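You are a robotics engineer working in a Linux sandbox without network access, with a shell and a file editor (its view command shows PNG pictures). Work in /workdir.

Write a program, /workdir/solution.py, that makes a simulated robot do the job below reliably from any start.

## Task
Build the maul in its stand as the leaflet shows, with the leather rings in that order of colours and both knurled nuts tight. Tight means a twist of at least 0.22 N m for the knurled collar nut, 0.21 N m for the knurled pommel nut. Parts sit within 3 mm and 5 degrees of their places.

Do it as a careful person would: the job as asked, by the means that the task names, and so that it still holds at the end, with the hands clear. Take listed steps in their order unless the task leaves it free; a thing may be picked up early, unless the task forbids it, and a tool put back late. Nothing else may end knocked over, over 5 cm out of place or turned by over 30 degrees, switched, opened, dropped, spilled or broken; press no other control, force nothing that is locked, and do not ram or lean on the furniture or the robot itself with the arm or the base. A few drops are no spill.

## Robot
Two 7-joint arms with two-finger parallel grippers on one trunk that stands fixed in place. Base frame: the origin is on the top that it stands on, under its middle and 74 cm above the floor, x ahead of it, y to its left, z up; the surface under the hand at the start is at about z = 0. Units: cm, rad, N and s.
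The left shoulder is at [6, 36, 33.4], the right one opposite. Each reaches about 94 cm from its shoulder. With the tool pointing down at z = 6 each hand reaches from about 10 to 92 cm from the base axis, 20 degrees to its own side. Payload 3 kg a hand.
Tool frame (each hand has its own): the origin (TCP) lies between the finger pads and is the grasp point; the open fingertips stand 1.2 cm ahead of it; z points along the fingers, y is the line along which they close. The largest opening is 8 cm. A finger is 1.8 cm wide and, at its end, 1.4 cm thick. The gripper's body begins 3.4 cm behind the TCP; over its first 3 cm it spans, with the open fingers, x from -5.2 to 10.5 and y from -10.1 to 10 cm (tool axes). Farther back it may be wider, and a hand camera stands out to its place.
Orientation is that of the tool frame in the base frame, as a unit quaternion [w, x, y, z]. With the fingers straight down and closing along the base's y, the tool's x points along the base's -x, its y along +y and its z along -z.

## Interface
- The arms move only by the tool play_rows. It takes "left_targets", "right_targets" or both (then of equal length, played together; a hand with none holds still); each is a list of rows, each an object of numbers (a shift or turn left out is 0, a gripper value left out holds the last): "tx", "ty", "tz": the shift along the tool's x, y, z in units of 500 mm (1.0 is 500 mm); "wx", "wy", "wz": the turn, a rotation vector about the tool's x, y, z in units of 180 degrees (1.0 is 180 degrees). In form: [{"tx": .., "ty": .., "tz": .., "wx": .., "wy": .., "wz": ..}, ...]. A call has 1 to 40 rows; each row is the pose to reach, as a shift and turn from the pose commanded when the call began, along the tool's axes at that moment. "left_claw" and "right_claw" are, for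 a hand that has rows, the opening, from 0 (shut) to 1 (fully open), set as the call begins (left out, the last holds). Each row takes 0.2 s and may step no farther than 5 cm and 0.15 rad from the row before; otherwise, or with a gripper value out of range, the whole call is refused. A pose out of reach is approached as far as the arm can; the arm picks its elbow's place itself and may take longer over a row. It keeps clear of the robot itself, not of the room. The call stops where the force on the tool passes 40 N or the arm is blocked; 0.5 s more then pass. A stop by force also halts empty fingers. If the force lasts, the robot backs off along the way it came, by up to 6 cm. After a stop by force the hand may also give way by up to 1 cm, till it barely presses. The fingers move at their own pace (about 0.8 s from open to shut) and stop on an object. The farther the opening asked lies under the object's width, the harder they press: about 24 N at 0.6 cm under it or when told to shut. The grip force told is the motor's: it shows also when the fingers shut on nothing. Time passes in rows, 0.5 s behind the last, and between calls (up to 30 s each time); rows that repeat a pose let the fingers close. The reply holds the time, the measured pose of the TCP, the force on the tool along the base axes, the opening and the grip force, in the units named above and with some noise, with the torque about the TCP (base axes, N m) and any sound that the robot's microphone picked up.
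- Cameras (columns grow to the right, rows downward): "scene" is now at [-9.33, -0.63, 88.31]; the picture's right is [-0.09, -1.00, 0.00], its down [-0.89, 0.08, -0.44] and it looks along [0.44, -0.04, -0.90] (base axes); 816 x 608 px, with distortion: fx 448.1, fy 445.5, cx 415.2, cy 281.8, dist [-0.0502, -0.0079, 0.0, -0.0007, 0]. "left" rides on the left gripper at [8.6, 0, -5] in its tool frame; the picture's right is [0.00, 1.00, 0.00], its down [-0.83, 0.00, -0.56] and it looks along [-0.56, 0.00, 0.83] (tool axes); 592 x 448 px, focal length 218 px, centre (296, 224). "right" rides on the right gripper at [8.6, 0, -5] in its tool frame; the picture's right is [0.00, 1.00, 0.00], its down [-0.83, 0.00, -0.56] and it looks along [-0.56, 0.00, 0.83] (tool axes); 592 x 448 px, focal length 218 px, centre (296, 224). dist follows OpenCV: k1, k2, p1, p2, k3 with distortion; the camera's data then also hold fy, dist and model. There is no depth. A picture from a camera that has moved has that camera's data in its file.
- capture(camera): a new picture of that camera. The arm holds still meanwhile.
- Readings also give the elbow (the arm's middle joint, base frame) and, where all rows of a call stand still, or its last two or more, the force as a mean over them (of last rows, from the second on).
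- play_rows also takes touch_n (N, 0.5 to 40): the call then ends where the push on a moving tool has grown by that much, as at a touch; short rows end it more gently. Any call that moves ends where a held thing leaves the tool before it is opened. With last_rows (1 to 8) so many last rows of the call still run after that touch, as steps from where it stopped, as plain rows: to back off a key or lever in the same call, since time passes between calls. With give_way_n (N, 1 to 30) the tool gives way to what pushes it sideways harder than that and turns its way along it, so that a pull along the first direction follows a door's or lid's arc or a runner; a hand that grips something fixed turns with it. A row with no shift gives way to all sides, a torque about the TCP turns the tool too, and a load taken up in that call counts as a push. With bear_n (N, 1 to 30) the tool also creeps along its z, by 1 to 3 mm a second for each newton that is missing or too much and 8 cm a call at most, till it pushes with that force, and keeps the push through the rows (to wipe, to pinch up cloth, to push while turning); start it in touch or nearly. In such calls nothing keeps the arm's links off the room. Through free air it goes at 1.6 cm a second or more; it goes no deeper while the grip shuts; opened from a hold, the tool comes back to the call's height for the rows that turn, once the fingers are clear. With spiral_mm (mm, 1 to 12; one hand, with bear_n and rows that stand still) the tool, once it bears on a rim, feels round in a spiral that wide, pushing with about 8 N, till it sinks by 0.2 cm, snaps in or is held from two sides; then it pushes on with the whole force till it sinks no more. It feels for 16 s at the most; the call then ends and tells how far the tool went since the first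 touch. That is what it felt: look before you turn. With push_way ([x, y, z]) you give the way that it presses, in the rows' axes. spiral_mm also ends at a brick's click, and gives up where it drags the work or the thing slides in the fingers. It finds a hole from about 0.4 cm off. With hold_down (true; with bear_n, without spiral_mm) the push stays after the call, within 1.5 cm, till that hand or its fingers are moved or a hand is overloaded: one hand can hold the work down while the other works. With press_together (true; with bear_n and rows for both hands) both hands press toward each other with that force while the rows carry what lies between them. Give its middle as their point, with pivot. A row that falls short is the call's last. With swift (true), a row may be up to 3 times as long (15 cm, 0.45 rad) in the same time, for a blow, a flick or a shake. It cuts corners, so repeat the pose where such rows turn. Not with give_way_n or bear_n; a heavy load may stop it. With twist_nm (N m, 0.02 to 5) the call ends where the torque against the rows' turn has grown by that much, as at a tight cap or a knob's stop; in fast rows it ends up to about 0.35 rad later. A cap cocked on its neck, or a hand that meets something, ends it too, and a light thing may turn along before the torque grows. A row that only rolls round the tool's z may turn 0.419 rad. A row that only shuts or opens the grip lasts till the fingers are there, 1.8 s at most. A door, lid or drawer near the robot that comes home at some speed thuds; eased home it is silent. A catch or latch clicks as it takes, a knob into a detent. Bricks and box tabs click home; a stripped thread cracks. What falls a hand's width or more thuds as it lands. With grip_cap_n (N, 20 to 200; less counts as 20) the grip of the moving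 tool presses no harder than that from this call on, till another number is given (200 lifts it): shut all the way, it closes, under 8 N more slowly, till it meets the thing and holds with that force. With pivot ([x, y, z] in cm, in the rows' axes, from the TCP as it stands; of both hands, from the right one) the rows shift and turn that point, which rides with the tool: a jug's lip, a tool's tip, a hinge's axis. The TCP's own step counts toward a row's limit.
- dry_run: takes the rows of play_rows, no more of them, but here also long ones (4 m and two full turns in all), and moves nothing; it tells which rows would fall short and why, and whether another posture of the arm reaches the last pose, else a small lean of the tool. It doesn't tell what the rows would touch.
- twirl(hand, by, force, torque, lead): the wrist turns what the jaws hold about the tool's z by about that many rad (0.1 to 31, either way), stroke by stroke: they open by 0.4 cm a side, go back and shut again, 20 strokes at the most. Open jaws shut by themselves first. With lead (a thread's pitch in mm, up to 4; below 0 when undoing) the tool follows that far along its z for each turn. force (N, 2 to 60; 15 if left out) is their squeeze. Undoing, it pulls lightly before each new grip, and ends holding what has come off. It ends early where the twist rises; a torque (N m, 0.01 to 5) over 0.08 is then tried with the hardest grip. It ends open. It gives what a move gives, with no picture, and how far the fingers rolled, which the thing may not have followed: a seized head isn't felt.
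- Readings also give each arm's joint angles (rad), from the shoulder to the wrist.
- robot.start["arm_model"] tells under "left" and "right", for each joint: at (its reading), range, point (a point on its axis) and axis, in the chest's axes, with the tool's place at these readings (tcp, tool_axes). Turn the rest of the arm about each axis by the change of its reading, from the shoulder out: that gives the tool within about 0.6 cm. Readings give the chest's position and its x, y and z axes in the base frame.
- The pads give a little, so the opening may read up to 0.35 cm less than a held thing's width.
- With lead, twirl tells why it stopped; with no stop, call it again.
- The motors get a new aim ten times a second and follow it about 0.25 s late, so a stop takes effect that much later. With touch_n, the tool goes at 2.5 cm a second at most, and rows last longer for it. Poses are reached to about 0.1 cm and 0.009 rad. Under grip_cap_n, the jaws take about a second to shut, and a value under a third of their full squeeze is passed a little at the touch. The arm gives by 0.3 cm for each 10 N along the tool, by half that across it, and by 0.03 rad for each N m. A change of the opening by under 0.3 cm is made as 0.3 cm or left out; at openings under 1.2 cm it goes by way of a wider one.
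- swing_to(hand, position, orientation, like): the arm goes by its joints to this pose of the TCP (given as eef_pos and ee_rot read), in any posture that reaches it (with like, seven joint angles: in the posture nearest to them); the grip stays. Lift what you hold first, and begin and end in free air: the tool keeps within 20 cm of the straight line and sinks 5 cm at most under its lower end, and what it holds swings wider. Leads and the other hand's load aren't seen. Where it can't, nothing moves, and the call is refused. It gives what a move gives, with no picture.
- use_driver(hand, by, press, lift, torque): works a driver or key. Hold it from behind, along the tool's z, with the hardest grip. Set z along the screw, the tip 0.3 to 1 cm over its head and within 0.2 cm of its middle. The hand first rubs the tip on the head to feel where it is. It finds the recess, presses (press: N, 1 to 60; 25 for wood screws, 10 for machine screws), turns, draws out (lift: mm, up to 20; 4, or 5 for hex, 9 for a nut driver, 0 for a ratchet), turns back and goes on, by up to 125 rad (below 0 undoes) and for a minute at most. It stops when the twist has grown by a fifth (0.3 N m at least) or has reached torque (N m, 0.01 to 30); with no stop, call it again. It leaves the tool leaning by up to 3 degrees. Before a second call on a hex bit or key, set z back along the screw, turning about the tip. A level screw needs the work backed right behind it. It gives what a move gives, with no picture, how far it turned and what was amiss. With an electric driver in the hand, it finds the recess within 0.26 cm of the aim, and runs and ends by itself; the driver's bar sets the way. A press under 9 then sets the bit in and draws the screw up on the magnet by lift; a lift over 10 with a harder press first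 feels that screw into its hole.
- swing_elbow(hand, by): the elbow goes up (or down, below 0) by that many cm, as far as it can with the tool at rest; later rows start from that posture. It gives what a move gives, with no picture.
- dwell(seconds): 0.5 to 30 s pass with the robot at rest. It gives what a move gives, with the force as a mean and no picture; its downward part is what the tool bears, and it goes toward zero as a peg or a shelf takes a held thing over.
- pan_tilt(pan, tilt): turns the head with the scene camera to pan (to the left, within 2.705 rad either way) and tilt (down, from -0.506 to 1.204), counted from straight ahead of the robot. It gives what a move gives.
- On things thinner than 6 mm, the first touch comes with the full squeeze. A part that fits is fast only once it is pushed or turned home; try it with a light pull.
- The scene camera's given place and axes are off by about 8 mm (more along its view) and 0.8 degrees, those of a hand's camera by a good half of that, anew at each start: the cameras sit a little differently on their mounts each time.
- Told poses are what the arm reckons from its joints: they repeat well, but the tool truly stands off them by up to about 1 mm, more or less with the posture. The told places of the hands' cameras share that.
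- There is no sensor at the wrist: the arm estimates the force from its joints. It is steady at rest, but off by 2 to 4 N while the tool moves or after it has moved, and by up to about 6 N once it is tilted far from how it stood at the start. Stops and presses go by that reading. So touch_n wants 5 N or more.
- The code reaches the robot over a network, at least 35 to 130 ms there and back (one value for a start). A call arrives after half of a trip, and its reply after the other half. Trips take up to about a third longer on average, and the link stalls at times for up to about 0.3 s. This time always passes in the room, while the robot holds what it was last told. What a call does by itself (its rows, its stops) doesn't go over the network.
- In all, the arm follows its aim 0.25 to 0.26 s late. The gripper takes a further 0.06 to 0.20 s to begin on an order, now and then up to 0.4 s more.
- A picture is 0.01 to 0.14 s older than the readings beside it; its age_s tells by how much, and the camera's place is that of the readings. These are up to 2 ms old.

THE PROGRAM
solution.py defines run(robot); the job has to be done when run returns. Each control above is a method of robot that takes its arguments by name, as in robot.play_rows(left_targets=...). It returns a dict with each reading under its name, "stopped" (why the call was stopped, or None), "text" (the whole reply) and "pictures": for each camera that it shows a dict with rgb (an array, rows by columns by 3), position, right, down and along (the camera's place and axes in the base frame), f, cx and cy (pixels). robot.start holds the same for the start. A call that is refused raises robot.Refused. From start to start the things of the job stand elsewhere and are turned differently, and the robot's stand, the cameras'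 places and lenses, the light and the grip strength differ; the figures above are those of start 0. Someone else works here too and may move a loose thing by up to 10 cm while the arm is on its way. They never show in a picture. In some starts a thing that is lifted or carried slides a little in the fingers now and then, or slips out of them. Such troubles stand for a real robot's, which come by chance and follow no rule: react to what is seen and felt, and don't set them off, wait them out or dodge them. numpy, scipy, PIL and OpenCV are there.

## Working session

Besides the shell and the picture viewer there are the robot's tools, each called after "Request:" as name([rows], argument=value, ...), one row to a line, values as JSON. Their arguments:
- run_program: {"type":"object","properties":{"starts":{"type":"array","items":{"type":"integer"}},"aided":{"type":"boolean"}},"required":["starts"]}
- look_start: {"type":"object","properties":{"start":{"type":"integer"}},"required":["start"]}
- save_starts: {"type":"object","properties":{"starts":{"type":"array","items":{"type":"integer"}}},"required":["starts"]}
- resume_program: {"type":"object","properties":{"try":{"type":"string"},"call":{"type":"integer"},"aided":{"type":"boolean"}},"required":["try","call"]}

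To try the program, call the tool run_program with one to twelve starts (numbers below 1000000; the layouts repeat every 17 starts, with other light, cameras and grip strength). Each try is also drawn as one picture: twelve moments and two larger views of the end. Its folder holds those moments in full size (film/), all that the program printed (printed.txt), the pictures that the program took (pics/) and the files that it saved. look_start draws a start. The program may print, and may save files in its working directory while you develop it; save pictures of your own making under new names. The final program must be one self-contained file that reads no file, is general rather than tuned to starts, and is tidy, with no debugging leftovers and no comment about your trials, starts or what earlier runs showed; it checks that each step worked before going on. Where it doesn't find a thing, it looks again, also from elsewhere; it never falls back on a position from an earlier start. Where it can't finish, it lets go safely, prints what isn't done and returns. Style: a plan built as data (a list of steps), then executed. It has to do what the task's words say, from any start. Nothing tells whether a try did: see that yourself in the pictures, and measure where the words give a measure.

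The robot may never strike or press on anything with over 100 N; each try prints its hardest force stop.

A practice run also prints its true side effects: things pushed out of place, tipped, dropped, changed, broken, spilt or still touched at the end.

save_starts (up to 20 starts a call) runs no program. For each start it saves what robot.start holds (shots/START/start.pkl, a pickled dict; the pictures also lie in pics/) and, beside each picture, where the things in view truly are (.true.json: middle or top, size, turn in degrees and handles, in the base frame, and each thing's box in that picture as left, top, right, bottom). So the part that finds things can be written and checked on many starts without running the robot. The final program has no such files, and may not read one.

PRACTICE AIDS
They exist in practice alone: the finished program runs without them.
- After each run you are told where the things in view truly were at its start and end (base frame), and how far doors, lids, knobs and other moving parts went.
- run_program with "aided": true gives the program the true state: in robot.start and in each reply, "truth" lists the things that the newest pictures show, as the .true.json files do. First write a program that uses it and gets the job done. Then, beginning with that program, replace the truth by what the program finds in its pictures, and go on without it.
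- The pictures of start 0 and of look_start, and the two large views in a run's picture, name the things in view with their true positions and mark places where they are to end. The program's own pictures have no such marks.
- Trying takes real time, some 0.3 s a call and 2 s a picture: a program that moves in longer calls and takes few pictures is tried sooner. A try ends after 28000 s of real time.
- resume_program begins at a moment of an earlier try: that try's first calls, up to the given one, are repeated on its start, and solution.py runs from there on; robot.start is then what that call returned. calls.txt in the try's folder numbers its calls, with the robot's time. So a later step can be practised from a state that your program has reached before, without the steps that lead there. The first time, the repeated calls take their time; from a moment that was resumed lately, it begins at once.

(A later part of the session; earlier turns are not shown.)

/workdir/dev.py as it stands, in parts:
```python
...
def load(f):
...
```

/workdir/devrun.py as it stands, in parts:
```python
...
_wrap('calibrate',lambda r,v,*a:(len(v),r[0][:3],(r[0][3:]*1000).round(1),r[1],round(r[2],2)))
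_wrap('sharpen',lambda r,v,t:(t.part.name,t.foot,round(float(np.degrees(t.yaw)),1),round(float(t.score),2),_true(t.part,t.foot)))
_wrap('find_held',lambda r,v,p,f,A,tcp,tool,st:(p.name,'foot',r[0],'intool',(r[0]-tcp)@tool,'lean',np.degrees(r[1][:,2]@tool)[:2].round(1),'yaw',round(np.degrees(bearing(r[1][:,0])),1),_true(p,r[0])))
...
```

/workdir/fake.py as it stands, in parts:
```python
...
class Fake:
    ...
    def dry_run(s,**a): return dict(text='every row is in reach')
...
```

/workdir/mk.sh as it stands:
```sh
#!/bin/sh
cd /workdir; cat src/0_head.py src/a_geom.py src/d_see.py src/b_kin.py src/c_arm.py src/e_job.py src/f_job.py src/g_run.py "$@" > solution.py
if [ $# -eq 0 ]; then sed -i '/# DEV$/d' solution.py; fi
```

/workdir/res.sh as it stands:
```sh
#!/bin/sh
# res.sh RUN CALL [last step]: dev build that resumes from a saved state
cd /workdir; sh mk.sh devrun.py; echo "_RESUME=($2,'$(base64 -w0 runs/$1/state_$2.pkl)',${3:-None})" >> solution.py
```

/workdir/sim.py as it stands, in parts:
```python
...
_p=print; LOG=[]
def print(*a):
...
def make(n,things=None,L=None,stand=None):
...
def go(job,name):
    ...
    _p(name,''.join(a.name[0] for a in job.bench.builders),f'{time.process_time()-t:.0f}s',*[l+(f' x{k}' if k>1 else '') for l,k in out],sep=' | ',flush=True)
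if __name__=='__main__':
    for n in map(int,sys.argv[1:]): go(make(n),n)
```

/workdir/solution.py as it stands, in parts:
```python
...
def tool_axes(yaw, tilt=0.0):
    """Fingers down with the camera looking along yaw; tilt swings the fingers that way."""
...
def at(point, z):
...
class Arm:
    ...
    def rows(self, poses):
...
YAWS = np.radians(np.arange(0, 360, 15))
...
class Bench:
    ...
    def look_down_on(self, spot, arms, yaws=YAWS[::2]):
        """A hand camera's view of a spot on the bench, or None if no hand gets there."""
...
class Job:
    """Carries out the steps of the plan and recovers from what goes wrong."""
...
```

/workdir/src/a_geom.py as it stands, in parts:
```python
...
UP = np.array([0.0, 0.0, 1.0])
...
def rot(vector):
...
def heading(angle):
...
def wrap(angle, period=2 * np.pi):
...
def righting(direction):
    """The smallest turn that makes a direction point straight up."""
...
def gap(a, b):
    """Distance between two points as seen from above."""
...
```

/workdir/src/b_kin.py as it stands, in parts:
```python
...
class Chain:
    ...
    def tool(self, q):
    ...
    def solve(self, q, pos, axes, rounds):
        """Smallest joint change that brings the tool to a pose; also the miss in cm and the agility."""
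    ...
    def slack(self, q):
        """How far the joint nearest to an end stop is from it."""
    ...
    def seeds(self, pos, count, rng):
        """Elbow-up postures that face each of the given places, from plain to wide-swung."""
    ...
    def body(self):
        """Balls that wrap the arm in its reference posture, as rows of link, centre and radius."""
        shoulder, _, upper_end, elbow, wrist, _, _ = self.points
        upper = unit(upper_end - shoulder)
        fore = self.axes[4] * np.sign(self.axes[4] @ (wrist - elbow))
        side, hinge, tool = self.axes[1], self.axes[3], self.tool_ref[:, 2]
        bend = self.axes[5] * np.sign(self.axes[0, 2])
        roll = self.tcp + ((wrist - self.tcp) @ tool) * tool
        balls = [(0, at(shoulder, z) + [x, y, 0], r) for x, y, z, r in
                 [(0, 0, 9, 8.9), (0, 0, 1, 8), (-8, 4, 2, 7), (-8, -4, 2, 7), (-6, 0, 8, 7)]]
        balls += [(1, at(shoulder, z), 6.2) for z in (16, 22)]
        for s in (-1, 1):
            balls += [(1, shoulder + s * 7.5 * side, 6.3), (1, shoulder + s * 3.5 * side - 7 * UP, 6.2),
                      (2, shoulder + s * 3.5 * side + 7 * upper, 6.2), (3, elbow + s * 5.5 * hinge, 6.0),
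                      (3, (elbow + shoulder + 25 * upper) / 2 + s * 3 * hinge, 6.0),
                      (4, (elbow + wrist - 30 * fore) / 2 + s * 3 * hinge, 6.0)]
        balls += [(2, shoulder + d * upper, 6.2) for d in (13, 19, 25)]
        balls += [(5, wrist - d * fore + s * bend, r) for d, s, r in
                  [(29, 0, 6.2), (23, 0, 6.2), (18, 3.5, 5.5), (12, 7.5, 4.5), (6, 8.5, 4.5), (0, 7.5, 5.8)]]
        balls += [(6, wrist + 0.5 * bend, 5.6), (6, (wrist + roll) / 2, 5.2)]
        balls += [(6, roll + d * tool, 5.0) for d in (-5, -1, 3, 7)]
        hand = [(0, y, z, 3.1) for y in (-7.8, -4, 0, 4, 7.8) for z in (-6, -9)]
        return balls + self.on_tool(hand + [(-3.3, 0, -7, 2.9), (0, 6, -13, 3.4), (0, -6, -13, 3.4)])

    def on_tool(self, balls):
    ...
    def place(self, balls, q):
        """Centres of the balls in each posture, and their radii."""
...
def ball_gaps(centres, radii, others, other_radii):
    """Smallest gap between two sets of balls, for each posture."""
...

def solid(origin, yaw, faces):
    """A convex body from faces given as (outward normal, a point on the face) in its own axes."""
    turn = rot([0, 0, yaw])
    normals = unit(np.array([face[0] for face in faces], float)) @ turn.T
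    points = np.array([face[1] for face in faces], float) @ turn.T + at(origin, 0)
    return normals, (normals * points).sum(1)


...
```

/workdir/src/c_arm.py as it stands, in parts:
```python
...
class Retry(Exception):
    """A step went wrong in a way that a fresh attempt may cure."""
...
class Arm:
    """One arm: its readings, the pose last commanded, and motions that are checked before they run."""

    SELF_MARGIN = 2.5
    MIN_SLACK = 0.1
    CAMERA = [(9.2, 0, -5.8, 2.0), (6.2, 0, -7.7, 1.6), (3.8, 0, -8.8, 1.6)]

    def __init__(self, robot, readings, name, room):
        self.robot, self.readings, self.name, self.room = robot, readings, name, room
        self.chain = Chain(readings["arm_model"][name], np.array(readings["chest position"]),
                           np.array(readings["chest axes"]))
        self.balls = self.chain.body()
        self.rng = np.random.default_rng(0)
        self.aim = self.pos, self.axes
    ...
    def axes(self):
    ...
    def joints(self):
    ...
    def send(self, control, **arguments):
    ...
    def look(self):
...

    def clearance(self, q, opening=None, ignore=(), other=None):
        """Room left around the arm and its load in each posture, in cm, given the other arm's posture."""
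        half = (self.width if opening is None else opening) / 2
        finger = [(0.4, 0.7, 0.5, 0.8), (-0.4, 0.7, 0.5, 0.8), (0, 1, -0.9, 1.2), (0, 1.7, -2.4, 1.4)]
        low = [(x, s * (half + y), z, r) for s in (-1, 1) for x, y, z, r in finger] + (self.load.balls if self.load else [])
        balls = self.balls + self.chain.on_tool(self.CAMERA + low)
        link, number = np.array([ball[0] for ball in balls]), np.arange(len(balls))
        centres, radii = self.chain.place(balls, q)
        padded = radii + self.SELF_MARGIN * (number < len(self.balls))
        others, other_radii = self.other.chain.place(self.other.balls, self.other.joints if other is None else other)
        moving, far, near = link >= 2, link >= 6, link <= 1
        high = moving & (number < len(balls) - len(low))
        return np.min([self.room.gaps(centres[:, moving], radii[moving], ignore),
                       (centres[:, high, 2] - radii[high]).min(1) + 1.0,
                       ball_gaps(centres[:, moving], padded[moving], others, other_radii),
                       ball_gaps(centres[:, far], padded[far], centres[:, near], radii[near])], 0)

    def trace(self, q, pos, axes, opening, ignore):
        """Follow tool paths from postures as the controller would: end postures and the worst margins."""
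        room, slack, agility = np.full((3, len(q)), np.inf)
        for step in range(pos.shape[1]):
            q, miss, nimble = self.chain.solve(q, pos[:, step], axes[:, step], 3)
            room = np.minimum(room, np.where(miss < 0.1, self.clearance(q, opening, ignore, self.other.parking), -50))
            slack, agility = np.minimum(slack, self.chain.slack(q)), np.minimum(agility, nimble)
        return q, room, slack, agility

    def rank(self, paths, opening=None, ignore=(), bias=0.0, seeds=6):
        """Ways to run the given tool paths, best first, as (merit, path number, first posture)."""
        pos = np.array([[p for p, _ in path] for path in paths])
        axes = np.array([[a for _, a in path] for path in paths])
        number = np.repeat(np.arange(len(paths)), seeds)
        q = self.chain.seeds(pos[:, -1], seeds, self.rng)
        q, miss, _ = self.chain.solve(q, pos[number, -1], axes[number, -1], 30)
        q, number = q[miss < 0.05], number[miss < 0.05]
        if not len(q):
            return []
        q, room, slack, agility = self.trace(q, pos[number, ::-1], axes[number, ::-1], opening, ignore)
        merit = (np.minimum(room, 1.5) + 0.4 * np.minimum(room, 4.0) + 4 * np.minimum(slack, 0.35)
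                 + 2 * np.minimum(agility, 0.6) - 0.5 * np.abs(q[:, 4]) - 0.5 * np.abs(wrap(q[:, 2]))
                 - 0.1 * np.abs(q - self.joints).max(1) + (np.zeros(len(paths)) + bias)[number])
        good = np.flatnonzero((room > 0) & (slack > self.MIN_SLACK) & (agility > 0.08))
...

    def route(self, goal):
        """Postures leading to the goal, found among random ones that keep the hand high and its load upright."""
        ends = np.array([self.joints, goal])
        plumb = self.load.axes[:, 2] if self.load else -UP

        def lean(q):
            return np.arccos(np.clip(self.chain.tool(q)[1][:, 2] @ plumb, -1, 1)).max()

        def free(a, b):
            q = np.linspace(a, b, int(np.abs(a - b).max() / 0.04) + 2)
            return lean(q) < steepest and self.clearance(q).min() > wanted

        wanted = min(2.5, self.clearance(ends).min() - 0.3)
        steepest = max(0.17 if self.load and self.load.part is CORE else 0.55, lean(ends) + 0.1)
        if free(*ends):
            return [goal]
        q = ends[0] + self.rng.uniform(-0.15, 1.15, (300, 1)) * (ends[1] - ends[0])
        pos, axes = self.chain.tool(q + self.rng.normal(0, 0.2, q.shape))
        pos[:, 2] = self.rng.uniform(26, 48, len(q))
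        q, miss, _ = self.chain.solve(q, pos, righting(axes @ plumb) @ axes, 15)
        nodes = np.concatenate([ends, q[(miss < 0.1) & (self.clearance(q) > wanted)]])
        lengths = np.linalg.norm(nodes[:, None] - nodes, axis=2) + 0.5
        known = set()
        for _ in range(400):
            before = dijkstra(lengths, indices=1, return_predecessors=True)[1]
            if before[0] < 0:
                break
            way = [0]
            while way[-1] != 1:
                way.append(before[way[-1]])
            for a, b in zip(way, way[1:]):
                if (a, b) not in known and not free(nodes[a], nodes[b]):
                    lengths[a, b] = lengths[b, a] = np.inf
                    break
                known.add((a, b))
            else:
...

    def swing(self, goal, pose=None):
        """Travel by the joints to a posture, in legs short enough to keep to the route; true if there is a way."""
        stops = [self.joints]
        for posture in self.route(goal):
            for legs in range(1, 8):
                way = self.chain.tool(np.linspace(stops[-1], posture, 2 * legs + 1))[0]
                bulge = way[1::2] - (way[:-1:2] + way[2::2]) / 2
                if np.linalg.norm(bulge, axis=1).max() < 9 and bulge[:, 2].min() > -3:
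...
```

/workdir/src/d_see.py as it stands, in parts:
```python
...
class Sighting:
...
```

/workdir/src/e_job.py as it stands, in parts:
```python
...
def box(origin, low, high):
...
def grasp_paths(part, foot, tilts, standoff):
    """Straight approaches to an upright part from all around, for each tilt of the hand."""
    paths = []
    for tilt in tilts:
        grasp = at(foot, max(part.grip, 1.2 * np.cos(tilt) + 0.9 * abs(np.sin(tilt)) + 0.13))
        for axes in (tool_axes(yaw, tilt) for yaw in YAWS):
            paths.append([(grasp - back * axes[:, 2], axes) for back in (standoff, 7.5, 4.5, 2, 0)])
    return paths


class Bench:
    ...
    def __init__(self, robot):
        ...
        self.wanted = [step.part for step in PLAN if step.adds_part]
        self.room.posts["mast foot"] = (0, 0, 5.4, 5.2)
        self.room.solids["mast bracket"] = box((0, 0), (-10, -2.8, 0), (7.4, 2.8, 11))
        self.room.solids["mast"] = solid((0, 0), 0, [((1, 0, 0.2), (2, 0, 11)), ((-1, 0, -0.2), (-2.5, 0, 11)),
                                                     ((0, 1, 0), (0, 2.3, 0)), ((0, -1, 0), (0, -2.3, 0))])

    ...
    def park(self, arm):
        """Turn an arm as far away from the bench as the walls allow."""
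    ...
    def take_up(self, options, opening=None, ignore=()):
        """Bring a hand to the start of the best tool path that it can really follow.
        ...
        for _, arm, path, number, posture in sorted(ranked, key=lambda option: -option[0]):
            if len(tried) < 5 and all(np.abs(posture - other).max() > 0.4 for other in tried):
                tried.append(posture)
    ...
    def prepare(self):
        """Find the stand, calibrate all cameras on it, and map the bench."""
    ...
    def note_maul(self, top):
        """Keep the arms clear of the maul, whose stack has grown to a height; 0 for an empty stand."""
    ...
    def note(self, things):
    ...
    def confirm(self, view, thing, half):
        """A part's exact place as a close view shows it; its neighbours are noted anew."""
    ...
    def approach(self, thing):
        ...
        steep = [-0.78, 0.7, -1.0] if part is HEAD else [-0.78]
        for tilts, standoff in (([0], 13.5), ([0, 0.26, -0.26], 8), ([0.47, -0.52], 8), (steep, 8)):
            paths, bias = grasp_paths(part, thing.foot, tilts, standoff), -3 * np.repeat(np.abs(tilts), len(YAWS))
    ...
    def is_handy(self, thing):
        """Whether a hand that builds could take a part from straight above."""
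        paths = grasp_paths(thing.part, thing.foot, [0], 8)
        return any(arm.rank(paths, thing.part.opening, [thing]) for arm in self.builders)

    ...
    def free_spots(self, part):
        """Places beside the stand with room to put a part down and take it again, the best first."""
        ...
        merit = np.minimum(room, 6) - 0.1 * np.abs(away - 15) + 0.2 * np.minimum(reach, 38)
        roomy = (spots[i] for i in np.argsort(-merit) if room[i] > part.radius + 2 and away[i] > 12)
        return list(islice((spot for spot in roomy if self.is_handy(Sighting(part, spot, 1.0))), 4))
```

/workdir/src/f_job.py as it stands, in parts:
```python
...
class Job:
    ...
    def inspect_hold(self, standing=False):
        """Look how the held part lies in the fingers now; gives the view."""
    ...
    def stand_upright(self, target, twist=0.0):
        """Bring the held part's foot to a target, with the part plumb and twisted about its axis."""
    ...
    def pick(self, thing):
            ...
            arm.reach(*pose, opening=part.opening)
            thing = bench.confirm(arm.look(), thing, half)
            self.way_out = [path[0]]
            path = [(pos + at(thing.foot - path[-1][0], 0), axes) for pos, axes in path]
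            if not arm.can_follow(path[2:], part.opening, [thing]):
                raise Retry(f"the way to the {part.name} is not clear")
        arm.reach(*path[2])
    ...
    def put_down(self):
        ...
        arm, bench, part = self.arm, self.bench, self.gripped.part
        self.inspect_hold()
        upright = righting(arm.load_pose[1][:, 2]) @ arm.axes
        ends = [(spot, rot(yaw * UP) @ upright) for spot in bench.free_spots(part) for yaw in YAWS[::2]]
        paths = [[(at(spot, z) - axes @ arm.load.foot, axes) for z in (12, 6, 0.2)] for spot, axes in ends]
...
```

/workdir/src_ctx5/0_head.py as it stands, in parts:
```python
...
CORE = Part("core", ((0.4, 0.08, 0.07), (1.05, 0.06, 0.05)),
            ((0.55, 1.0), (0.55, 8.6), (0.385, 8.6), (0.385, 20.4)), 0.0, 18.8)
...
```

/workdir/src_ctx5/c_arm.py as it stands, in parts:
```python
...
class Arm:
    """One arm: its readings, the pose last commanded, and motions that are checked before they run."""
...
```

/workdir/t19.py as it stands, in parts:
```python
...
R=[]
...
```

```bash
cd /workdir; awk -F'[# ]' '$2>=343 && $2<=375' runs/043_start60/log.txt | cut -c1-210; python3 -c "
import pickle,glob
for s in (51,53,54,55,56,60,61,62,63,65,66,67): print(s,s%17,pickle.load(open(sorted(glob.glob(f'runs/043_start{s}/state_*'))[0],'rb'))['builders'],end='; ')"
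cat > t39.py <<'E'
exec(open('/workdir/sim.py').read().split("if __name__")[0])
n=int(sys.argv[1]); xy=np.array([float(sys.argv[2]),float(sys.argv[3]),0])
job=make(n); b=job.bench; b.prepare(); [b.park(a) for a in b.arms]
th=min(b.loose,key=lambda t:gap(t.foot,xy)); b.note([th]); b.note_maul(14)
for arm in b.arms:
  for tilt in (0,0.26,0.47,-0.26,-0.52,-0.78):
    P=grasp_paths(th.part,th.foot,[tilt],8)
    pos=np.array([[p for p,_ in path] for path in P]); axes=np.array([[a for _,a in path] for path in P])
    S=60; num=np.repeat(np.arange(24),S)
    q=arm.chain.seeds(pos[:,-1],S,arm.rng); q,miss,_=arm.chain.solve(q,pos[num,-1],axes[num,-1],30)
    q,num=q[miss<.05],num[miss<.05]
    if not len(q): continue
    q0=q; q,room,slack,ag=arm.trace(q,pos[num,::-1],axes[num,::-1],th.part.opening,[th])
    ok=(slack>.1)&(ag>.08)
    if not ok.any(): continue
    i=np.flatnonzero(ok)[room[ok].argmax()]
    _p(arm.name[0],tilt,'best room',round(room[i],1),'yaw',num[i]*15,'q',q0[i],'n good',(ok&(room>0)).sum(),'of',24*S)
E
python3 t39.py 9 -1.1 -16.6; python3 t39.py 14 9.3 2.2
```

```text
#343 sits_at cream leather ring 11.6 True TRUE [26.0, 4.5, 12.1] yaw 71.0 tilt 0 z [11.6, 12.6]
#343 STATE done 9
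#349 sharpen brown leather ring [ -1.1  -16.61   0.  ] 0.0 0.72 TRUE [-1.1, -16.6, 0.5] yaw 7.0 tilt 0 z [0.0, 1.0]
#352 sharpen brown leather ring [ -1.1  -16.61   0.  ] -0.0 0.7 TRUE [-1.1, -16.6, 0.5] yaw 7.0 tilt 0 z [0.0, 1.0]
#357 find_held brown leather ring foot [ -1.07 -16.6    0.  ] intool [-0.84 -0.01  1.42] lean [31.1  0. ] yaw -0.0 TRUE [-1.0, -16.6, 0.5] yaw 7.0 tilt 0 z [0.0, 1.0]
#359 find_held brown leather ring foot [  2.4  -14.62   7.01] intool [-0.8  -0.08  1.39] lean [30.5  0. ] yaw -0.0 TRUE [2.4, -14.6, 7.5] yaw 7.0 tilt 0 z [7.0, 8.0]
#360 find_held brown leather ring foot [  2.67 -14.46   6.46] intool [-1.35 -0.08  1.71] lean [39.5  0. ] yaw -0.7 TRUE [2.4, -14.6, 7.5] yaw 7.0 tilt 0 z [7.0, 8.0]
#367 634.7 play_ l [29.12, -7.72, 1.93] F [-2.1, 1.3, 2.3] w 3.07 stopped in row 12 (left hand): the force on the tool changed by as much as was asked; the commanded pose now lies on the row's line, as far alon
#373 sharpen brown leather ring [28.96 -7.4   0.  ] 0.0 0.77 TRUE [29.1, -7.3, 0.5] yaw -112.0 tilt 0 z [0.0, 1.0]
51 0 ['right', 'left']; 53 2 ['right', 'left']; 54 3 ['right', 'left']; 55 4 ['right', 'left']; 56 5 ['right', 'left']; 60 9 ['right', 'left']; 61 10 ['right', 'left']; 62 11 ['right', 'left']; 63 12 ['right', 'left']; 65 14 ['right', 'left']; 66 15 ['right', 'left']; 67 16 ['left']; l 0 best room 1.5 yaw 285 q [-0.3  -1.13  2.06  2.12  1.39  0.94 -0.43] n good 1 of 1440
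l 0.26 best room -1.4 yaw 270 q [ 0.69  0.9   0.87  2.22 -1.65  0.56  1.25] n good 0 of 1440
l 0.47 best room -0.2 yaw 330 q [-0.15 -1.19  2.14  2.2   1.19  0.48  0.68] n good 0 of 1440
l -0.26 best room -0.8 yaw 60 q [ 0.79  0.81  0.71  2.22 -1.41  0.31 -2.58] n good 0 of 1440
l -0.52 best room -0.2 yaw 30 q [ 1.06  0.9   0.44  1.79 -2.71 -0.38 -1.68] n good 0 of 1440
l -0.78 best room -1.0 yaw 30 q [ 0.7   1.13  0.73  1.83 -2.71 -0.32 -1.97] n good 0 of 1440
r 0 best room -2.9 yaw 45 q [ 2.19  0.34  0.01  2.8   2.44 -0.   -1.03] n good 0 of 1440
r 0.26 best room -3.3 yaw 0 q [ 2.48  0.47 -0.08  2.7   2.44 -0.21 -0.04] n good 0 of 1440
r 0.47 best room -0.2 yaw 330 q [ 0.74 -1.12  2.05  2.87  1.37  1.07  1.83] n good 0 of 1440
r -0.26 best room -0.9 yaw 30 q [ 1.17  0.49  0.3   2.68 -2.71 -0.16 -2.64] n good 0 of 1440
r -0.52 best room -0.1 yaw 150 q [ 0.53 -0.81  2.11  2.88  1.07  0.77 -1.15] n good 0 of 1440
r -0.78 best room -1.0 yaw 150 q [ 0.32 -0.74  2.2   2.77  0.59  0.85 -0.81] n good 0 of 1440
l 0 best room -1.7 yaw 60 q [ 0.45  0.51  0.71  2.69 -1.42  0.33 -2.73] n good 0 of 1440
l 0.26 best room -1.5 yaw 255 q [ 1.61  0.38 -0.    2.57  2.42  0.09 -2.63] n good 0 of 1440
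l 0.47 best room -0.8 yaw 180 q [ 2.04  0.4  -0.59  2.65  1.33  0.71 -2.94] n good 0 of 1440
l -0.26 best room -1.2 yaw 345 q [0.78 0.38 0.57 2.78 0.17 0.17 0.89] n good 0 of 1440
l -0.52 best room -1.0 yaw 330 q [1.35 0.36 0.02 2.59 0.65 0.65 0.24] n good 0 of 1440
l -0.78 best room -0.8 yaw 60 q [ 2.41 -1.58 -2.4   2.72 -2.39  0.49 -3.1 ] n good 0 of 1440
r 0 best room -1.7 yaw 60 q [ 1.33  0.37  0.07  2.7  -0.37  0.07  0.71] n good 0 of 1440
r 0.26 best room -1.4 yaw 255 q [ 0.41  0.66  0.88  2.5  -0.88  0.69 -2.38] n good 0 of 1440
r 0.47 best room -0.8 yaw 180 q [ 1.13  0.39  0.27  2.58  0.93  0.45 -2.66] n good 0 of 1440
r -0.26 best room -1.2 yaw 345 q [ 2.08  0.43 -0.49  2.58  1.39  0.45  0.54] n good 0 of 1440
r -0.52 best room -1.0 yaw 330 q [ 1.51  0.37 -0.07  2.59  1.65  0.5   0.37] n good 0 of 1440
r -0.78 best room -0.8 yaw 0 q [1.23 0.46 0.02 2.46 1.06 0.86 0.28] n good 0 of 1440
```

```bash
cd /workdir; cat > probe1.py <<'E'

def _probe(job, step):
    b=job.bench; out=[]
    for arm in b.arms:
        b.park(arm.other)
        b.look_down_on(np.array([24,-12,0.]),[arm])
        for foot in ([-1.1,-16.6,0],[9.3,2.2,0]):
          for tilt in (0,0.26,0.47,-0.26,-0.52,-0.78):
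            line=''
            for yaw in YAWS:
                pose=(at(foot,1.6),tool_axes(yaw,tilt))
                t=_SPY.r.dry_run(**{arm.name+'_targets':arm.rows([pose])})['text']
                out.append((arm.name,foot,tilt,yaw,t))
                line+='Y' if 'every row is in reach' in t else '.' if 'no clear posture' in t or 'no posture' in t else 'p'
            _print(arm.name[0],foot[0],tilt,line)
    pickle.dump(out,open('probe.pkl','wb'))
Job.thread=_probe
E
sh res.sh 043_start60 343 10; cat probe1.py >> solution.py; python3 -c "import ast;ast.parse(open('solution.py').read())"; sed -i "s/_wrap('sharpen'/_wrap('sharpen'/" devrun.py
```

```text
(no output)
```

Request:
resume_program(try="043_start60", call=343)

```text
start 60: the program ran to its end; ended at 651 s after 590 calls; force stops 0; side effects: none; picture: runs/045_start60/film.png
truly, at the start (base frame, cm): maul core middle [34.9, 22.8, 10.2], turned 114.0 degrees; wide brass washer middle [17.6, 24.8, 0.4], turned -93.0 degrees; nylon head middle [22.4, 38.4, 3.0], turned -94.0 degrees; black leather ring middle [30.2, 15.8, 0.5], turned 97.0 degrees; cream leather ring middle [13.5, -13.6, 0.5], turned 42.0 degrees; brown leather ring middle [20.3, -15.7, 0.5], turned -29.0 degrees; brown leather ring middle [26.3, -23.4, 0.5], turned 67.0 degrees; red leather ring middle [14.2, 8.8, 0.5], turned 50.0 degrees; brown leather ring middle [-1.1, -16.6, 0.5], turned 7.0 degrees; brown leather ring middle [36.0, -12.6, 0.5], turned 82.0 degrees; cream leather ring middle [17.2, 0.8, 0.5], turned 111.0 degrees; black leather ring middle [28.6, -6.8, 0.5], turned -80.0 degrees; butt plate middle [39.5, 32.4, 0.4], turned 141.0 degrees; knurled collar nut middle [26.3,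 25.2, 0.8], turned -86.0 degrees; knurled pommel nut middle [24.3, 20.0, 1.1], turned 78.0 degrees; maul leaflet middle [50.4, 4.5, 13.3], turned -90.0 degrees
truly, at the end (base frame, cm): maul core middle [26.0, 4.5, 11.4], turned 148.0 degrees; nylon head middle [26.0, 4.6, 6.0], turned -24.0 degrees; black leather ring middle [30.2, 15.8, 0.5], turned 97.0 degrees; cream leather ring middle [26.0, 4.5, 12.1], turned 71.0 degrees; brown leather ring middle [20.3, -15.7, 0.5], turned -29.0 degrees; brown leather ring middle [26.3, -23.4, 0.5], turned 67.0 degrees; red leather ring middle [14.2, 8.8, 0.5], turned 50.0 degrees; brown leather ring middle [-1.1, -16.6, 0.5], turned 7.0 degrees; brown leather ring middle [36.0, -12.6, 0.5], turned 82.0 degrees; cream leather ring middle [17.2, 0.8, 0.5], turned 111.0 degrees; black leather ring middle [26.0, 4.5, 11.1], turned -56.0 degrees; butt plate middle [39.5, 32.4, 0.4], turned 141.0 degrees; knurled collar nut middle [26.0, 4.5, 9.8], turned -86.0 degrees; knurled pommel nut middle [24.3, 20.0, 1.1], turned 78.0 degrees
l -1.1 0 ..ppp..........pppppppp.
l -1.1 0.26 ...p.........Y.pp...pppp
l -1.1 0.47 .............YYYp...pppp
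l -1.1 -0.26 .pp.YYpp.p.....YYYYYYY..
l -1.1 -0.52 .YYYYY..Yp.p............
l -1.1 -0.78 .Y......pppp............
l 9.3 0 ...Yp.....YYYYYYY.....YY
l 9.3 0.26 .........YYYYYYYYY......
l 9.3 0.47 .........YYYYYYYYY......
l 9.3 -0.26 ...YYp...............YYY
l 9.3 -0.52 YYYYYp...............YYY
l 9.3 -0.78 YYYYYY...............YYY
r -1.1 0 ..ppp....pp...ppppppppp.
r -1.1 0.26 .............pppp..ppppp
r -1.1 0.47 .............pYYY...pppp
r -1.1 -0.26 .ppYYYYppppp....ppppp...
r -1.1 -0.52 .ppYYY..YYpp............
r -1.1 -0.78 .ppYY....p.p............
r 9.3 0 ...Yp.....YYYYYYY.....p.
r 9.3 0.26 .........YYYYYYYY.......
r 9.3 0.47 .........YYYYYYYYY......
r 9.3 -0.26 ...YY................YY.
r 9.3 -0.52 pppYYp...............pYp
r 9.3 -0.78 pppYYY...............ppp
#356 The maul is built.
cpu 2 calls 357
```

```bash
cd /workdir; python3 - <<'E'
def sub(f,a,b,n=1):
    s=open(f).read(); assert s.count(a)>=1,(f,a); assert n==0 or s.count(a)==n,(f,a,s.count(a)); open(f,'w').write(s.replace(a,b))
c='src/c_arm.py'
s=open(c).read()
a=s.index('    def clearance('); b=s.index('    def route(')
s=s[:a]+'''    def clearance(self, q, opening=None, ignore=(), other=None):
        """Gaps that the arm and its load keep from the room and from the robot itself, in each posture."""
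        half = (self.width if opening is None else opening) / 2
        low = [(x, s * (half + y), z, r) for s in (-1, 1) for x, y, z, r in self.FINGER]
        low += self.load.balls if self.load else []
        balls = self.balls + self.chain.on_tool(self.CAMERA + low)
        link, number = np.array([ball[0] for ball in balls]), np.arange(len(balls))
        centres, radii = self.chain.place(balls, q)
        others = self.other.chain.place(self.other.balls, self.other.joints if other is None else other)
        moving, far, near = link >= 2, link >= 6, link <= 1
        high = moving & (number < len(balls) - len(low))
        return np.array([np.minimum(self.room.gaps(centres[:, moving], radii[moving], ignore),
                                    (centres[:, high, 2] - radii[high]).min(1) + 1.0),
                         np.minimum(ball_gaps(centres[:, moving], radii[moving], *others),
                                    ball_gaps(centres[:, far], radii[far], centres[:, near], radii[near]))])

    def trace(self, q, pos, axes, opening, ignore):
        """Follow tool paths from postures as the controller would: end postures and the worst margins."""
        worst = np.inf
        for step in range(pos.shape[1]):
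            q, miss, agility = self.chain.solve(q, pos[:, step], axes[:, step], 3)
            gaps = np.where(miss < 0.1, self.clearance(q, opening, ignore, self.other.parking), -50)
            worst = np.minimum(worst, [*gaps, self.chain.slack(q), agility])
        return q, worst

    def rank(self, paths, opening=None, ignore=(), bias=0.0, seeds=10):
        """Ways to run the given tool paths, best first, as (merit, path number, first posture)."""
        pos = np.array([[p for p, _ in path] for path in paths])
        axes = np.array([[a for _, a in path] for path in paths])
        number = np.repeat(np.arange(len(paths)), seeds)
        q = self.chain.seeds(pos[:, -1], seeds, self.rng)
        q, miss, _ = self.chain.solve(q, pos[number, -1], axes[number, -1], 30)
        q, number = q[miss < 0.05], number[miss < 0.05]
        if not len(q):
            return []
        q, (room, body, slack, agility) = self.trace(q, pos[number, ::-1], axes[number, ::-1], opening, ignore)
        tightest = np.minimum(room, body - self.SELF_MARGIN)
        merit = (np.minimum(tightest, 1.5) + 0.4 * np.minimum(tightest, 4.0) + 4 * np.minimum(slack, 0.35)
                 + 2 * np.minimum(agility, 0.6) - 0.5 * np.abs(q[:, 4]) - 0.5 * np.abs(wrap(q[:, 2]))
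                 - 0.1 * np.abs(q - self.joints).max(1) + (np.zeros(len(paths)) + bias)[number])
        good = np.flatnonzero((room > 0) & (body > 0.3) & (slack > 0.1) & (agility > 0.08))
        return [(merit[i], number[i], q[i]) for i in good[np.argsort(-merit[good])]]

    def can_follow(self, path, opening=None, ignore=()):
        """Whether the tool path can be run from the present posture."""
        _, (room, body, slack, _) = self.trace(self.joints[None], np.array([[p for p, _ in path]]),
                                               np.array([[a for _, a in path]]), opening, ignore)
        if min(room[0], body[0]) < -0.3 or slack[0] < 0.03:
            return False
        return "every row is in reach" in self.send("dry_run", **{self.name + "_targets": self.rows(path)})["text"]

'''+s[b:]
open(c,'w').write(s)
sub(c,'''    SELF_MARGIN = 2.5
    MIN_SLACK = 0.1
''','''    SELF_MARGIN = 2.5  # nearer than this to the robot's own body, the controller may refuse
    FINGER = [(0.4, 0.7, 0.5, 0.8), (-0.4, 0.7, 0.5, 0.8), (0, 1, -0.9, 1.2), (0, 1.7, -2.4, 1.4)]
''')
sub(c,'self.clearance(q).min() > wanted\n','(self.clearance(q) > wanted).all()\n')
sub(c,'wanted = min(2.5, self.clearance(ends).min() - 0.3)','wanted = np.minimum([2.5, 2 * self.SELF_MARGIN], self.clearance(ends).min(1) - 0.3)[:, None]')
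sub(c,'(self.clearance(q) > wanted)]])','(self.clearance(q) > wanted).all(0)]])')
e='src/e_job.py'
sub(e,'''        self.room.posts["mast foot"] = (0, 0, 5.4, 5.2)
        self.room.solids["mast bracket"] = box((0, 0), (-10, -2.8, 0), (7.4, 2.8, 11))
''','''        self.room.posts["mast foot"] = (0, 0, 5.2, 9)
        self.room.solids["mast bracket"] = box((0, 0), (-10, -2.7, 9), (7.4, 2.7, 11))
''')
sub(e,'''            if len(tried) < 5 and all(np.abs(posture - other).max() > 0.4 for other in tried):''','''            if len(tried) < 6 and all(np.abs(posture - other).max() > 0.4 for other in tried):''')
sub(e,'''        roomy = (spots[i] for i in np.argsort(-merit) if room[i] > part.radius + 2 and away[i] > 12)
        return list(islice((spot for spot in roomy if self.is_handy(Sighting(part, spot, 1.0))), 4))''',
'''        for i in np.argsort(-merit):
            if room[i] > part.radius + 2 and away[i] > 12 and self.is_handy(Sighting(part, spots[i], 1.0)):
                yield spots[i]''')
sub(e,'''        return any(arm.rank(paths, thing.part.opening, [thing]) for arm in self.builders)''',
'''        return any(merit > 2 for arm in self.builders for merit, _, _ in arm.rank(paths, thing.part.opening, [thing]))''')
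f='src/f_job.py'
s=open(f).read()
a=s.index('        ends = [(spot, rot(yaw'); b=s.index('        self.inspect_hold()\n        self.stand_upright(at(spot, 2))')
s=s[:a]+'''        for spot in bench.free_spots(part):
            paths = [[(at(spot, z) - axes @ arm.load.foot, axes) for z in (12, 6, 0.2)]
                     for axes in rot(YAWS[:, None] * UP) @ upright]
            if bench.take_up([(arm, paths, 0)], part.opening):
                break
        else:
            raise Retry(f"there is no place to put the {part.name} down")
        self.way_out = [arm.aim]
'''+s[b:]
open(f,'w').write(s)
E
cat > simall.sh <<'E'
export OMP_NUM_THREADS=1 OPENBLAS_NUM_THREADS=1; (python3 sim.py 0 1 2 3 4 5 6 7 8 9 > v/s1.txt 2>&1 &  python3 sim.py 10 11 12 13 14 15 16 > v/s2.txt 2>&1; wait); cat v/s1.txt v/s2.txt | cut -c1-420
E
sh simall.sh
```

```text
0 | rl | 12s
1 | rl | 12s | <red l [ 10. -22.] l 0.3>
2 | rl | 40s | <core [27. 40.] l 0.5> | the way to the brown leather ring is not clear | <butt  [34. 42.] l 0.3>
3 | rl | 11s
4 | rl | 12s
5 | rl | 13s
6 | rl | 11s
7 | rl | 9s
8 | rl | 13s
9 | rl | 44s | <nylon [22. 38.] r 0.3> | <brown [ -1. -17.] l 0.3> | <butt  [40. 32.] l 0.5>
10 | rl | 18s | <nylon [14. 26.] r 0.3> | <black [12. -7.] l 0.3>
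11 | rl | 28s | <brown [37. 19.] r 0.3> | <cream [18. 28.] r 0.3> | <butt  [38. 37.] r 0.3>
12 | rl | 16s | no hand can get at the brown leather ring | <pomme [22. 42.] r 0.5>
13 | rl | 15s
14 | rl | 46s | <core [24. 37.] r 0.3> | <black [ 51. -19.] l 0.3> | no hand can get at the red leather ring x8 | FAIL thread (red leather ring) [array([9.3, 2.2])] | <butt  [36. 38.] r 0.3>
15 | rl | 24s | <pomme [24. 39.] r 0.3>
16 | l | 18s | <brown [27. 40.] r 0.3> | <core [25. 53.] l 0.3> | <nylon [11. 64.] l 0.3> | <red l [19. 48.] l 0.8> | <brown [30. 28.] r 0.0> | <black [14. 19.] r 0.0> | the way to the butt plate is not clear
```

```bash
cd /workdir; cat > t39.py <<'E'
exec(open('/workdir/sim.py').read().split("if __name__")[0])
n=14; job=make(n); b=job.bench; b.prepare(); [b.park(a) for a in b.arms]
th=min(b.loose,key=lambda t:gap(t.foot,[9.3,2.2])); b.note([th]); b.note_maul(14)
arm=b.arms[1]; arm.readings['right_width']=4.6
loc=[((x[1]-arm.chain.tcp)@arm.chain.tool_ref,x[2]) for x in arm.balls if x[0]==7]+[(np.array(x[:3]),x[3]) for x in arm.CAMERA]+[(np.array([x,s*(2.3+y),z]),r) for s in(-1,1) for x,y,z,r in arm.FINGER]
C=np.array([l[0] for l in loc]); R=np.array([l[1] for l in loc])
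for tilt,yaws in ((0.26,(165,180,195,210)),(0.47,(150,165,180,195,210,225)),(0.55,(180,195)),(-0.52,(0,15,30,45)),(-0.78,(0,15,30,45,60))):
    s=f'{tilt}'
    for y in yaws:
        P=grasp_paths(th.part,th.foot,[tilt],8)[y//15]; best=(9,)
        for k,(p,A) in enumerate(P):
            c=p+C@A.T
            for name in ('mast foot','mast bracket','mast'):
                ig=[x for x in [*b.room.posts,*b.room.solids] if x!=name]
                g=b.room.gaps(c[:,None],R[:,None],ig); best=min(best,(g.min(),name[5:9],k,g.argmin()))
            g=c[:16,2]-R[:16]+1; best=min(best,(g.min(),'tab',k,g.argmin()))
        s+=f' | {y}: {best[0]:.1f} {best[1]} {best[2]} {C[best[3]].round(0)}'
    _p(s)
E
python3 t39.py
```

```text
0.26 | 165: -2.3 brac 4 [-3.  0. -7.] | 180: -2.4 brac 4 [-3.  0. -7.] | 195: -2.3 brac 4 [-3.  0. -7.] | 210: -2.2 brac 4 [-3.  0. -7.]
0.47 | 150: -0.8 brac 4 [ 0.  4. -6.] | 165: -0.8 brac 4 [-3.  0. -7.] | 180: -0.8 brac 4 [-3.  0. -7.] | 195: -0.8 brac 4 [-3.  0. -7.] | 210: -0.8 brac 4 [-3.  0. -7.] | 225: -0.8 brac 4 [-3.  0. -7.]
0.55 | 180: -0.2 brac 4 [-3.  0. -7.] | 195: -0.2 brac 4 [-3.  0. -7.]
-0.52 | 0: -1.8 brac 4 [ 9.  0. -6.] | 15: -1.8 brac 4 [ 9.  0. -6.] | 30: -1.8 brac 4 [ 9.  0. -6.] | 45: -1.8 brac 4 [ 9.  0. -6.]
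-0.78 | 0: -0.8 brac 4 [ 9.  0. -6.] | 15: -0.8 brac 4 [ 9.  0. -6.] | 30: -0.8 brac 4 [ 9.  0. -6.] | 45: -0.8 brac 4 [ 9.  0. -6.] | 60: -0.8 brac 4 [ 9.  0. -6.]
```

```bash
cd /workdir; python3 - <<'E'
def sub(f,a,b,n=1):
    s=open(f).read(); assert s.count(a)>=1,(f,a); assert n==0 or s.count(a)==n,(f,a,s.count(a)); open(f,'w').write(s.replace(a,b))
sub('src/b_kin.py','(-3.3, 0, -7, 2.9)','(-3, 0, -7, 2.75)')
e='src/e_job.py'
sub(e,'(7.4, 2.7, 11)','(7.3, 2.7, 11)')
sub(e,'([0.47, -0.52], 8)','([0.5, -0.5], 8)')
sub(e,'''    """Straight approaches to an upright part from all around, for each tilt of the hand."""
    paths = []
    for tilt in tilts:
        grasp = at(foot, max(part.grip, 1.2 * np.cos(tilt) + 0.9 * abs(np.sin(tilt)) + 0.13))
        for axes in (tool_axes(yaw, tilt) for yaw in YAWS):
''','''    """Straight approaches to an upright part from all around; a tilted hand takes it with the fingertips."""
    paths = []
    for tilt in tilts:
        height = max(part.grip, 1.2 * np.cos(tilt) + 0.9 * abs(np.sin(tilt)) + 0.13)
        for yaw in YAWS:
            grasp, axes = at(foot, height) - np.clip(tilt, -0.5, 0.5) * heading(yaw), tool_axes(yaw, tilt)
''')
f='src/f_job.py'
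sub(f,'''            thing = bench.confirm(arm.look(), thing, half)
            self.way_out = [path[0]]
            path = [(pos + at(thing.foot - path[-1][0], 0), axes) for pos, axes in path]
''','''            self.way_out = [path[0]]
            expected, thing = thing.foot, bench.confirm(arm.look(), thing, half)
            path = [(pos + thing.foot - expected, axes) for pos, axes in path]
''')
E
cat > t40.py <<'E'
exec(open('/workdir/sim.py').read().split("if __name__")[0])
_sw=Arm.swing
def sw(s,g,p=None):
    r=_sw(s,g,p)
    if not r: LOG.append(f'noroute {s.name[0]} {s.pos.round()}->{s.chain.tool(g)[0].round()} load {s.load and s.load.part.name[:5]} c{s.clearance(np.array([s.joints,g])).round(1).tolist()}')
    return r
Arm.swing=sw
for n in map(int,sys.argv[1:]): go(make(n),n)
E
export OMP_NUM_THREADS=1 OPENBLAS_NUM_THREADS=1; (python3 t40.py 14 9 1 > v/s1.txt &  python3 t40.py 12 2 16 11 > v/s2.txt; wait); cat v/s1.txt v/s2.txt | cut -c1-900
```

```text
14 | rl | 32s | noroute r [-18. -89.  42.]->[26. 37. 27.] load None c[[4.4, 6.4], [43.0, 3.2]] | <core [24. 37.] r 0.3> | <black [ 51. -19.] l 0.3> | <red l [9. 2.] l 0.5> | noroute r [-18. -89.  42.]->[36. 37. 15.] load None c[[4.4, 9.8], [43.0, 4.0]] | noroute r [-18. -89.  42.]->[36. 37. 15.] load None c[[4.4, 7.8], [43.0, 4.0]] | noroute r [-18. -89.  42.]->[36. 37. 15.] load None c[[4.4, 8.7], [43.0, 4.1]] | noroute r [-18. -89.  42.]->[36. 37. 15.] load None c[[4.4, 10.0], [43.0, 4.2]] | noroute r [-18. -89.  42.]->[36. 37. 15.] load None c[[4.4, 9.2], [43.0, 4.1]] | noroute r [-18. -89.  42.]->[36. 37. 15.] load None c[[4.4, 7.8], [43.0, 4.3]] | noroute r [-18. -89.  42.]->[35. 35.  9.] load None c[[4.4, 6.6], [43.0, 5.2]] | noroute r [-18. -89.  42.]->[35. 35.  9.] load None c[[4.4, 6.6], [43.0, 6.6]]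 | noroute r [-18. -89.  42.]->[36. 37.  9.] load None c[[4.4, 5.9], [43.0, 4.1]
9 | rl | 80s | noroute r [-18. -89.  42.]->[35. 23. 32.] load None c[[9.4, 10.6], [43.0, 10.5]] | <nylon [22. 38.] r 0.3> | noroute r [-18. -89.  42.]->[14.  9. 15.] load None c[[9.4, 2.6], [43.0, 11.3]] | noroute r [-18. -89.  42.]->[14.  9. 15.] load None c[[9.4, 2.6], [43.0, 11.8]] | noroute r [-18. -89.  42.]->[14.  9. 15.] load None c[[9.4, 3.6], [43.0, 11.3]] | noroute l [-18.  89.  42.]->[ -1. -17.  15.] load None c[[26.0, 2.2], [43.0, 4.4]] | noroute l [-18.  89.  42.]->[ -1. -17.  15.] load None c[[26.0, 2.1], [43.0, 5.1]] | noroute r [-18. -89.  42.]->[  1. -16.   9.] load None c[[9.4, 2.3], [43.0, 2.3]] | noroute r [-18. -89.  42.]->[ -7. -15.   7.] load None c[[9.4, 0.0], [43.0, 7.9]] x2 | no hand can get at the brown leather ring | noroute r [-18. -89.  42.]->[  1. -15.   9.] load None c[[9.4, 2.1], [43.0, 3.8]] | noroute l [-18.  89.  42.]->[ -3. -18.   9.] load None c[[26.
1 | rl | 10s
12 | rl | 14s | no hand can get at the brown leather ring | <pomme [22. 42.] r 0.5>
2 | rl | 38s | noroute r [-18. -89.  42.]->[28. 38. 27.] load None c[[4.4, 6.4], [43.0, 3.9]] | noroute r [-18. -89.  42.]->[29. 39. 27.] load None c[[4.4, 6.4], [43.0, 6.0]] | noroute r [-18. -89.  42.]->[28. 38. 27.] load None c[[4.4, 6.4], [43.0, 3.9]] | noroute r [-18. -89.  42.]->[29. 39. 27.] load None c[[4.4, 6.4], [43.0, 1.8]] | noroute r [-18. -89.  42.]->[29. 39. 27.] load None c[[4.4, 6.4], [43.0, 6.0]] | noroute r [-18. -89.  42.]->[29. 39. 27.] load None c[[4.4, 6.4], [43.0, 1.8]] | noroute r [-18. -89.  42.]->[30. 38. 26.] load None c[[4.4, 6.6], [43.0, 9.2]] x3 | <core [27. 40.] l 0.5> | noroute l [-18.  89.  42.]->[37.  3. 14.] load None c[[26.1, 2.7], [43.0, 28.3]] | noroute r [-18. -89.  42.]->[40.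 26. 15.] load None c[[4.4, 8.5], [43.0, 13.1]] | noroute r [-18. -89.  42.]->[40. 26. 15.] load None c[[4.4, 8.5], [43.0, 11.0]] | noroute r [-18. -89.  42.]->[40. 26. 15.] l
16 | l | 17s | noroute l [35. 46. 28.]->[27. 40.  9.] load None c[[4.0, 5.1], [9.3, 4.9]] | noroute l [35. 46. 28.]->[28. 37.  9.] load None c[[4.0, 5.9], [9.3, 4.0]] | noroute l [35. 46. 28.]->[27. 37.  9.] load None c[[4.0, 5.9], [9.3, 2.7]] | <brown [27. 40.] r 0.3> | <core [25. 53.] l 0.3> | <nylon [11. 64.] l 0.3> | <red l [19. 48.] l 0.8> | <brown [30. 28.] r 0.0> | <black [14. 19.] r 0.0> | the way to the butt plate is not clear
11 | rl | 25s | <brown [37. 19.] r 0.3> | <cream [18. 28.] r 0.3> | noroute r [43. 22. 14.]->[-18. -89.  42.] load None c[[4.0, 4.4], [11.0, 43.0]] | noroute r [-18. -89.  42.]->[38. 37. 15.] load None c[[4.4, 12.3], [43.0, 4.7]] | noroute r [-18. -89.  42.]->[38. 37. 15.] load None c[[4.4, 11.1], [43.0, 4.6]] | noroute r [-18. -89.  42.]->[38. 37. 15.] load None c[[4.4, 11.1], [43.0, 4.7]] | noroute r [-18. -89.  42.]->[38. 37. 15.] load None c[[4.4, 11.6], [43.0, 4.5]] | noroute r [-18. -89.  42.]->[38. 37. 15.] load None c[[4.4, 11.2], [43.0, 4.7]] | noroute r [-18. -89.  42.]->[38. 37. 15.] load None c[[4.4, 11.7], [43.0, 4.5]] | <butt  [38. 37.] r 0.3>
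```

```bash
cd /workdir; python3 - <<'E'
c='src/c_arm.py'
s=open(c).read()
a=s.index('    def route('); b=s.index('    def swing(')
s=s[:a]+'''    def route(self, goal):
        """Postures leading to the goal, found among random ones that keep the hand high and its load upright."""
        ends = np.array([self.joints, goal])
        plumb = self.load.axes[:, 2] if self.load else -UP

        def lean(q):
            return np.arccos(np.clip(self.chain.tool(q)[1][:, 2] @ plumb, -1, 1))

        def allowed(q):
            from_ends = np.abs(q[:, None] - ends).max(2)
            wanted = np.minimum((at_ends + from_ends).min(2) - 0.4, [[2.5], [1.5 * self.SELF_MARGIN]])
            return (self.clearance(q) > wanted).all(0) & (lean(q) < steepest) & (self.chain.slack(q) > 0)

        def free(a, b):
            return allowed(np.linspace(a, b, int(np.abs(a - b).max() / 0.04) + 2)).all()

        at_ends = self.clearance(ends)[:, None]
        steepest = max(0.17 if self.load and self.load.part is CORE else 0.7, lean(ends).max() + 0.1)
        if free(*ends):
            return [goal]
        q = ends[0] + np.clip(self.rng.uniform(-0.2, 1.2, (500, 1)), 0, 1) * (ends[1] - ends[0])
        pos, axes = self.chain.tool(q + self.rng.normal(0, 0.2, q.shape))
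        pos += self.rng.uniform(-0.4, 0.2, (len(q), 1)) * (pos - self.chain.shoulder)
        pos[:, 2] = self.rng.uniform(16, 48, len(q))
        q = self.chain.solve(q, pos, righting(axes @ plumb) @ axes, 15)[0]
        return find_way(np.concatenate([ends, q[allowed(q)]]), free)

'''+s[b:]
open(c,'w').write(s)
k='src/b_kin.py'
s=open(k).read()
s=s.replace('''def solid(origin''','''def find_way(nodes, free):
    """The nodes that lead from the first node to the second by free steps, with corners cut; or none."""
    costs = ((nodes[:, None] - nodes) ** 2).sum(2) + 0.2
    known = set()
    for _ in range(150):
        before = dijkstra(costs, indices=1, return_predecessors=True)[1]
        if before[0] < 0:
            break
        way = [0]
        while way[-1] != 1:
            way.append(before[way[-1]])
        for a, b in set(zip(way, way[1:])) - known:
            known.add((a, b))
            if not free(nodes[a], nodes[b]):
                costs[a, b] = costs[b, a] = np.inf
        if np.isfinite(costs[way[:-1], way[1:]]).all():
            stops = [0]
            while stops[-1] != 1:
                stops.append(next(b for b in way[::-1] if free(nodes[stops[-1]], nodes[b])))
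            return list(nodes[stops[1:]])
    return []


def solid(origin''')
open(k,'w').write(s)
E
cat > simall.sh <<'E'
export OMP_NUM_THREADS=1 OPENBLAS_NUM_THREADS=1; (python3 t40.py 0 1 2 3 4 5 6 7 8 9 > v/s1.txt 2>&1 &  python3 t40.py 10 11 12 13 14 15 16 > v/s2.txt 2>&1; wait); cat v/s1.txt v/s2.txt | cut -c1-520
E
sh simall.sh
```

```text
0 | rl | 9s
1 | rl | 9s
2 | rl | 13s | <core [27. 40.] r 0.3> | <butt  [34. 42.] l 0.3>
3 | rl | 11s
4 | rl | 10s
5 | rl | 10s
6 | rl | 11s
7 | rl | 9s
8 | rl | 10s
9 | rl | 21s | <nylon [22. 38.] r 0.3> | noroute l [-18.  89.  42.]->[ -1. -17.   9.] load None c[[26.0, 2.2], [43.0, 2.5]] | noroute r [-18. -89.  42.]->[  1. -15.   9.] load None c[[9.4, 2.1], [43.0, 3.8]] | noroute l [-18.  89.  42.]->[ -1. -17.   9.] load None c[[26.0, 2.2], [43.0, 2.3]] | noroute r [-18. -89.  42.]->[ -5. -15.   9.] load None c[[9.4, 1.4], [43.0, 7.3]] | noroute l [-18.  89.  42.]->[ -7. -15.   7.] load None c[[26.0, 0.0], [43.0, 7.9]] | <brown [ -1. -17.] r 0.8> | noroute r [ -7. -15.   7.]->
10 | rl | 11s | <nylon [14. 26.] r 0.3> | <black [12. -7.] l 0.3>
11 | rl | 14s | <brown [37. 19.] r 0.3> | <cream [18. 28.] r 0.3>
12 | rl | 11s | <pomme [22. 42.] l 0.3>
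13 | rl | 10s
14 | rl | 14s | <core [24. 37.] r 0.3> | <black [ 51. -19.] l 0.3> | <red l [9. 2.] l 0.5>
15 | rl | 12s | <pomme [24. 39.] r 0.3>
16 | l | 16s | <core [25. 53.] l 0.3> | noroute l [31. 61. 32.]->[36. 44. 30.] load core c[[11.0, 2.5], [21.5, 12.5]] | <nylon [11. 64.] l 0.3> | <red l [19. 48.] l 0.5> | <brown [30. 28.] r 0.0> | <black [14. 19.] r 0.0>
```

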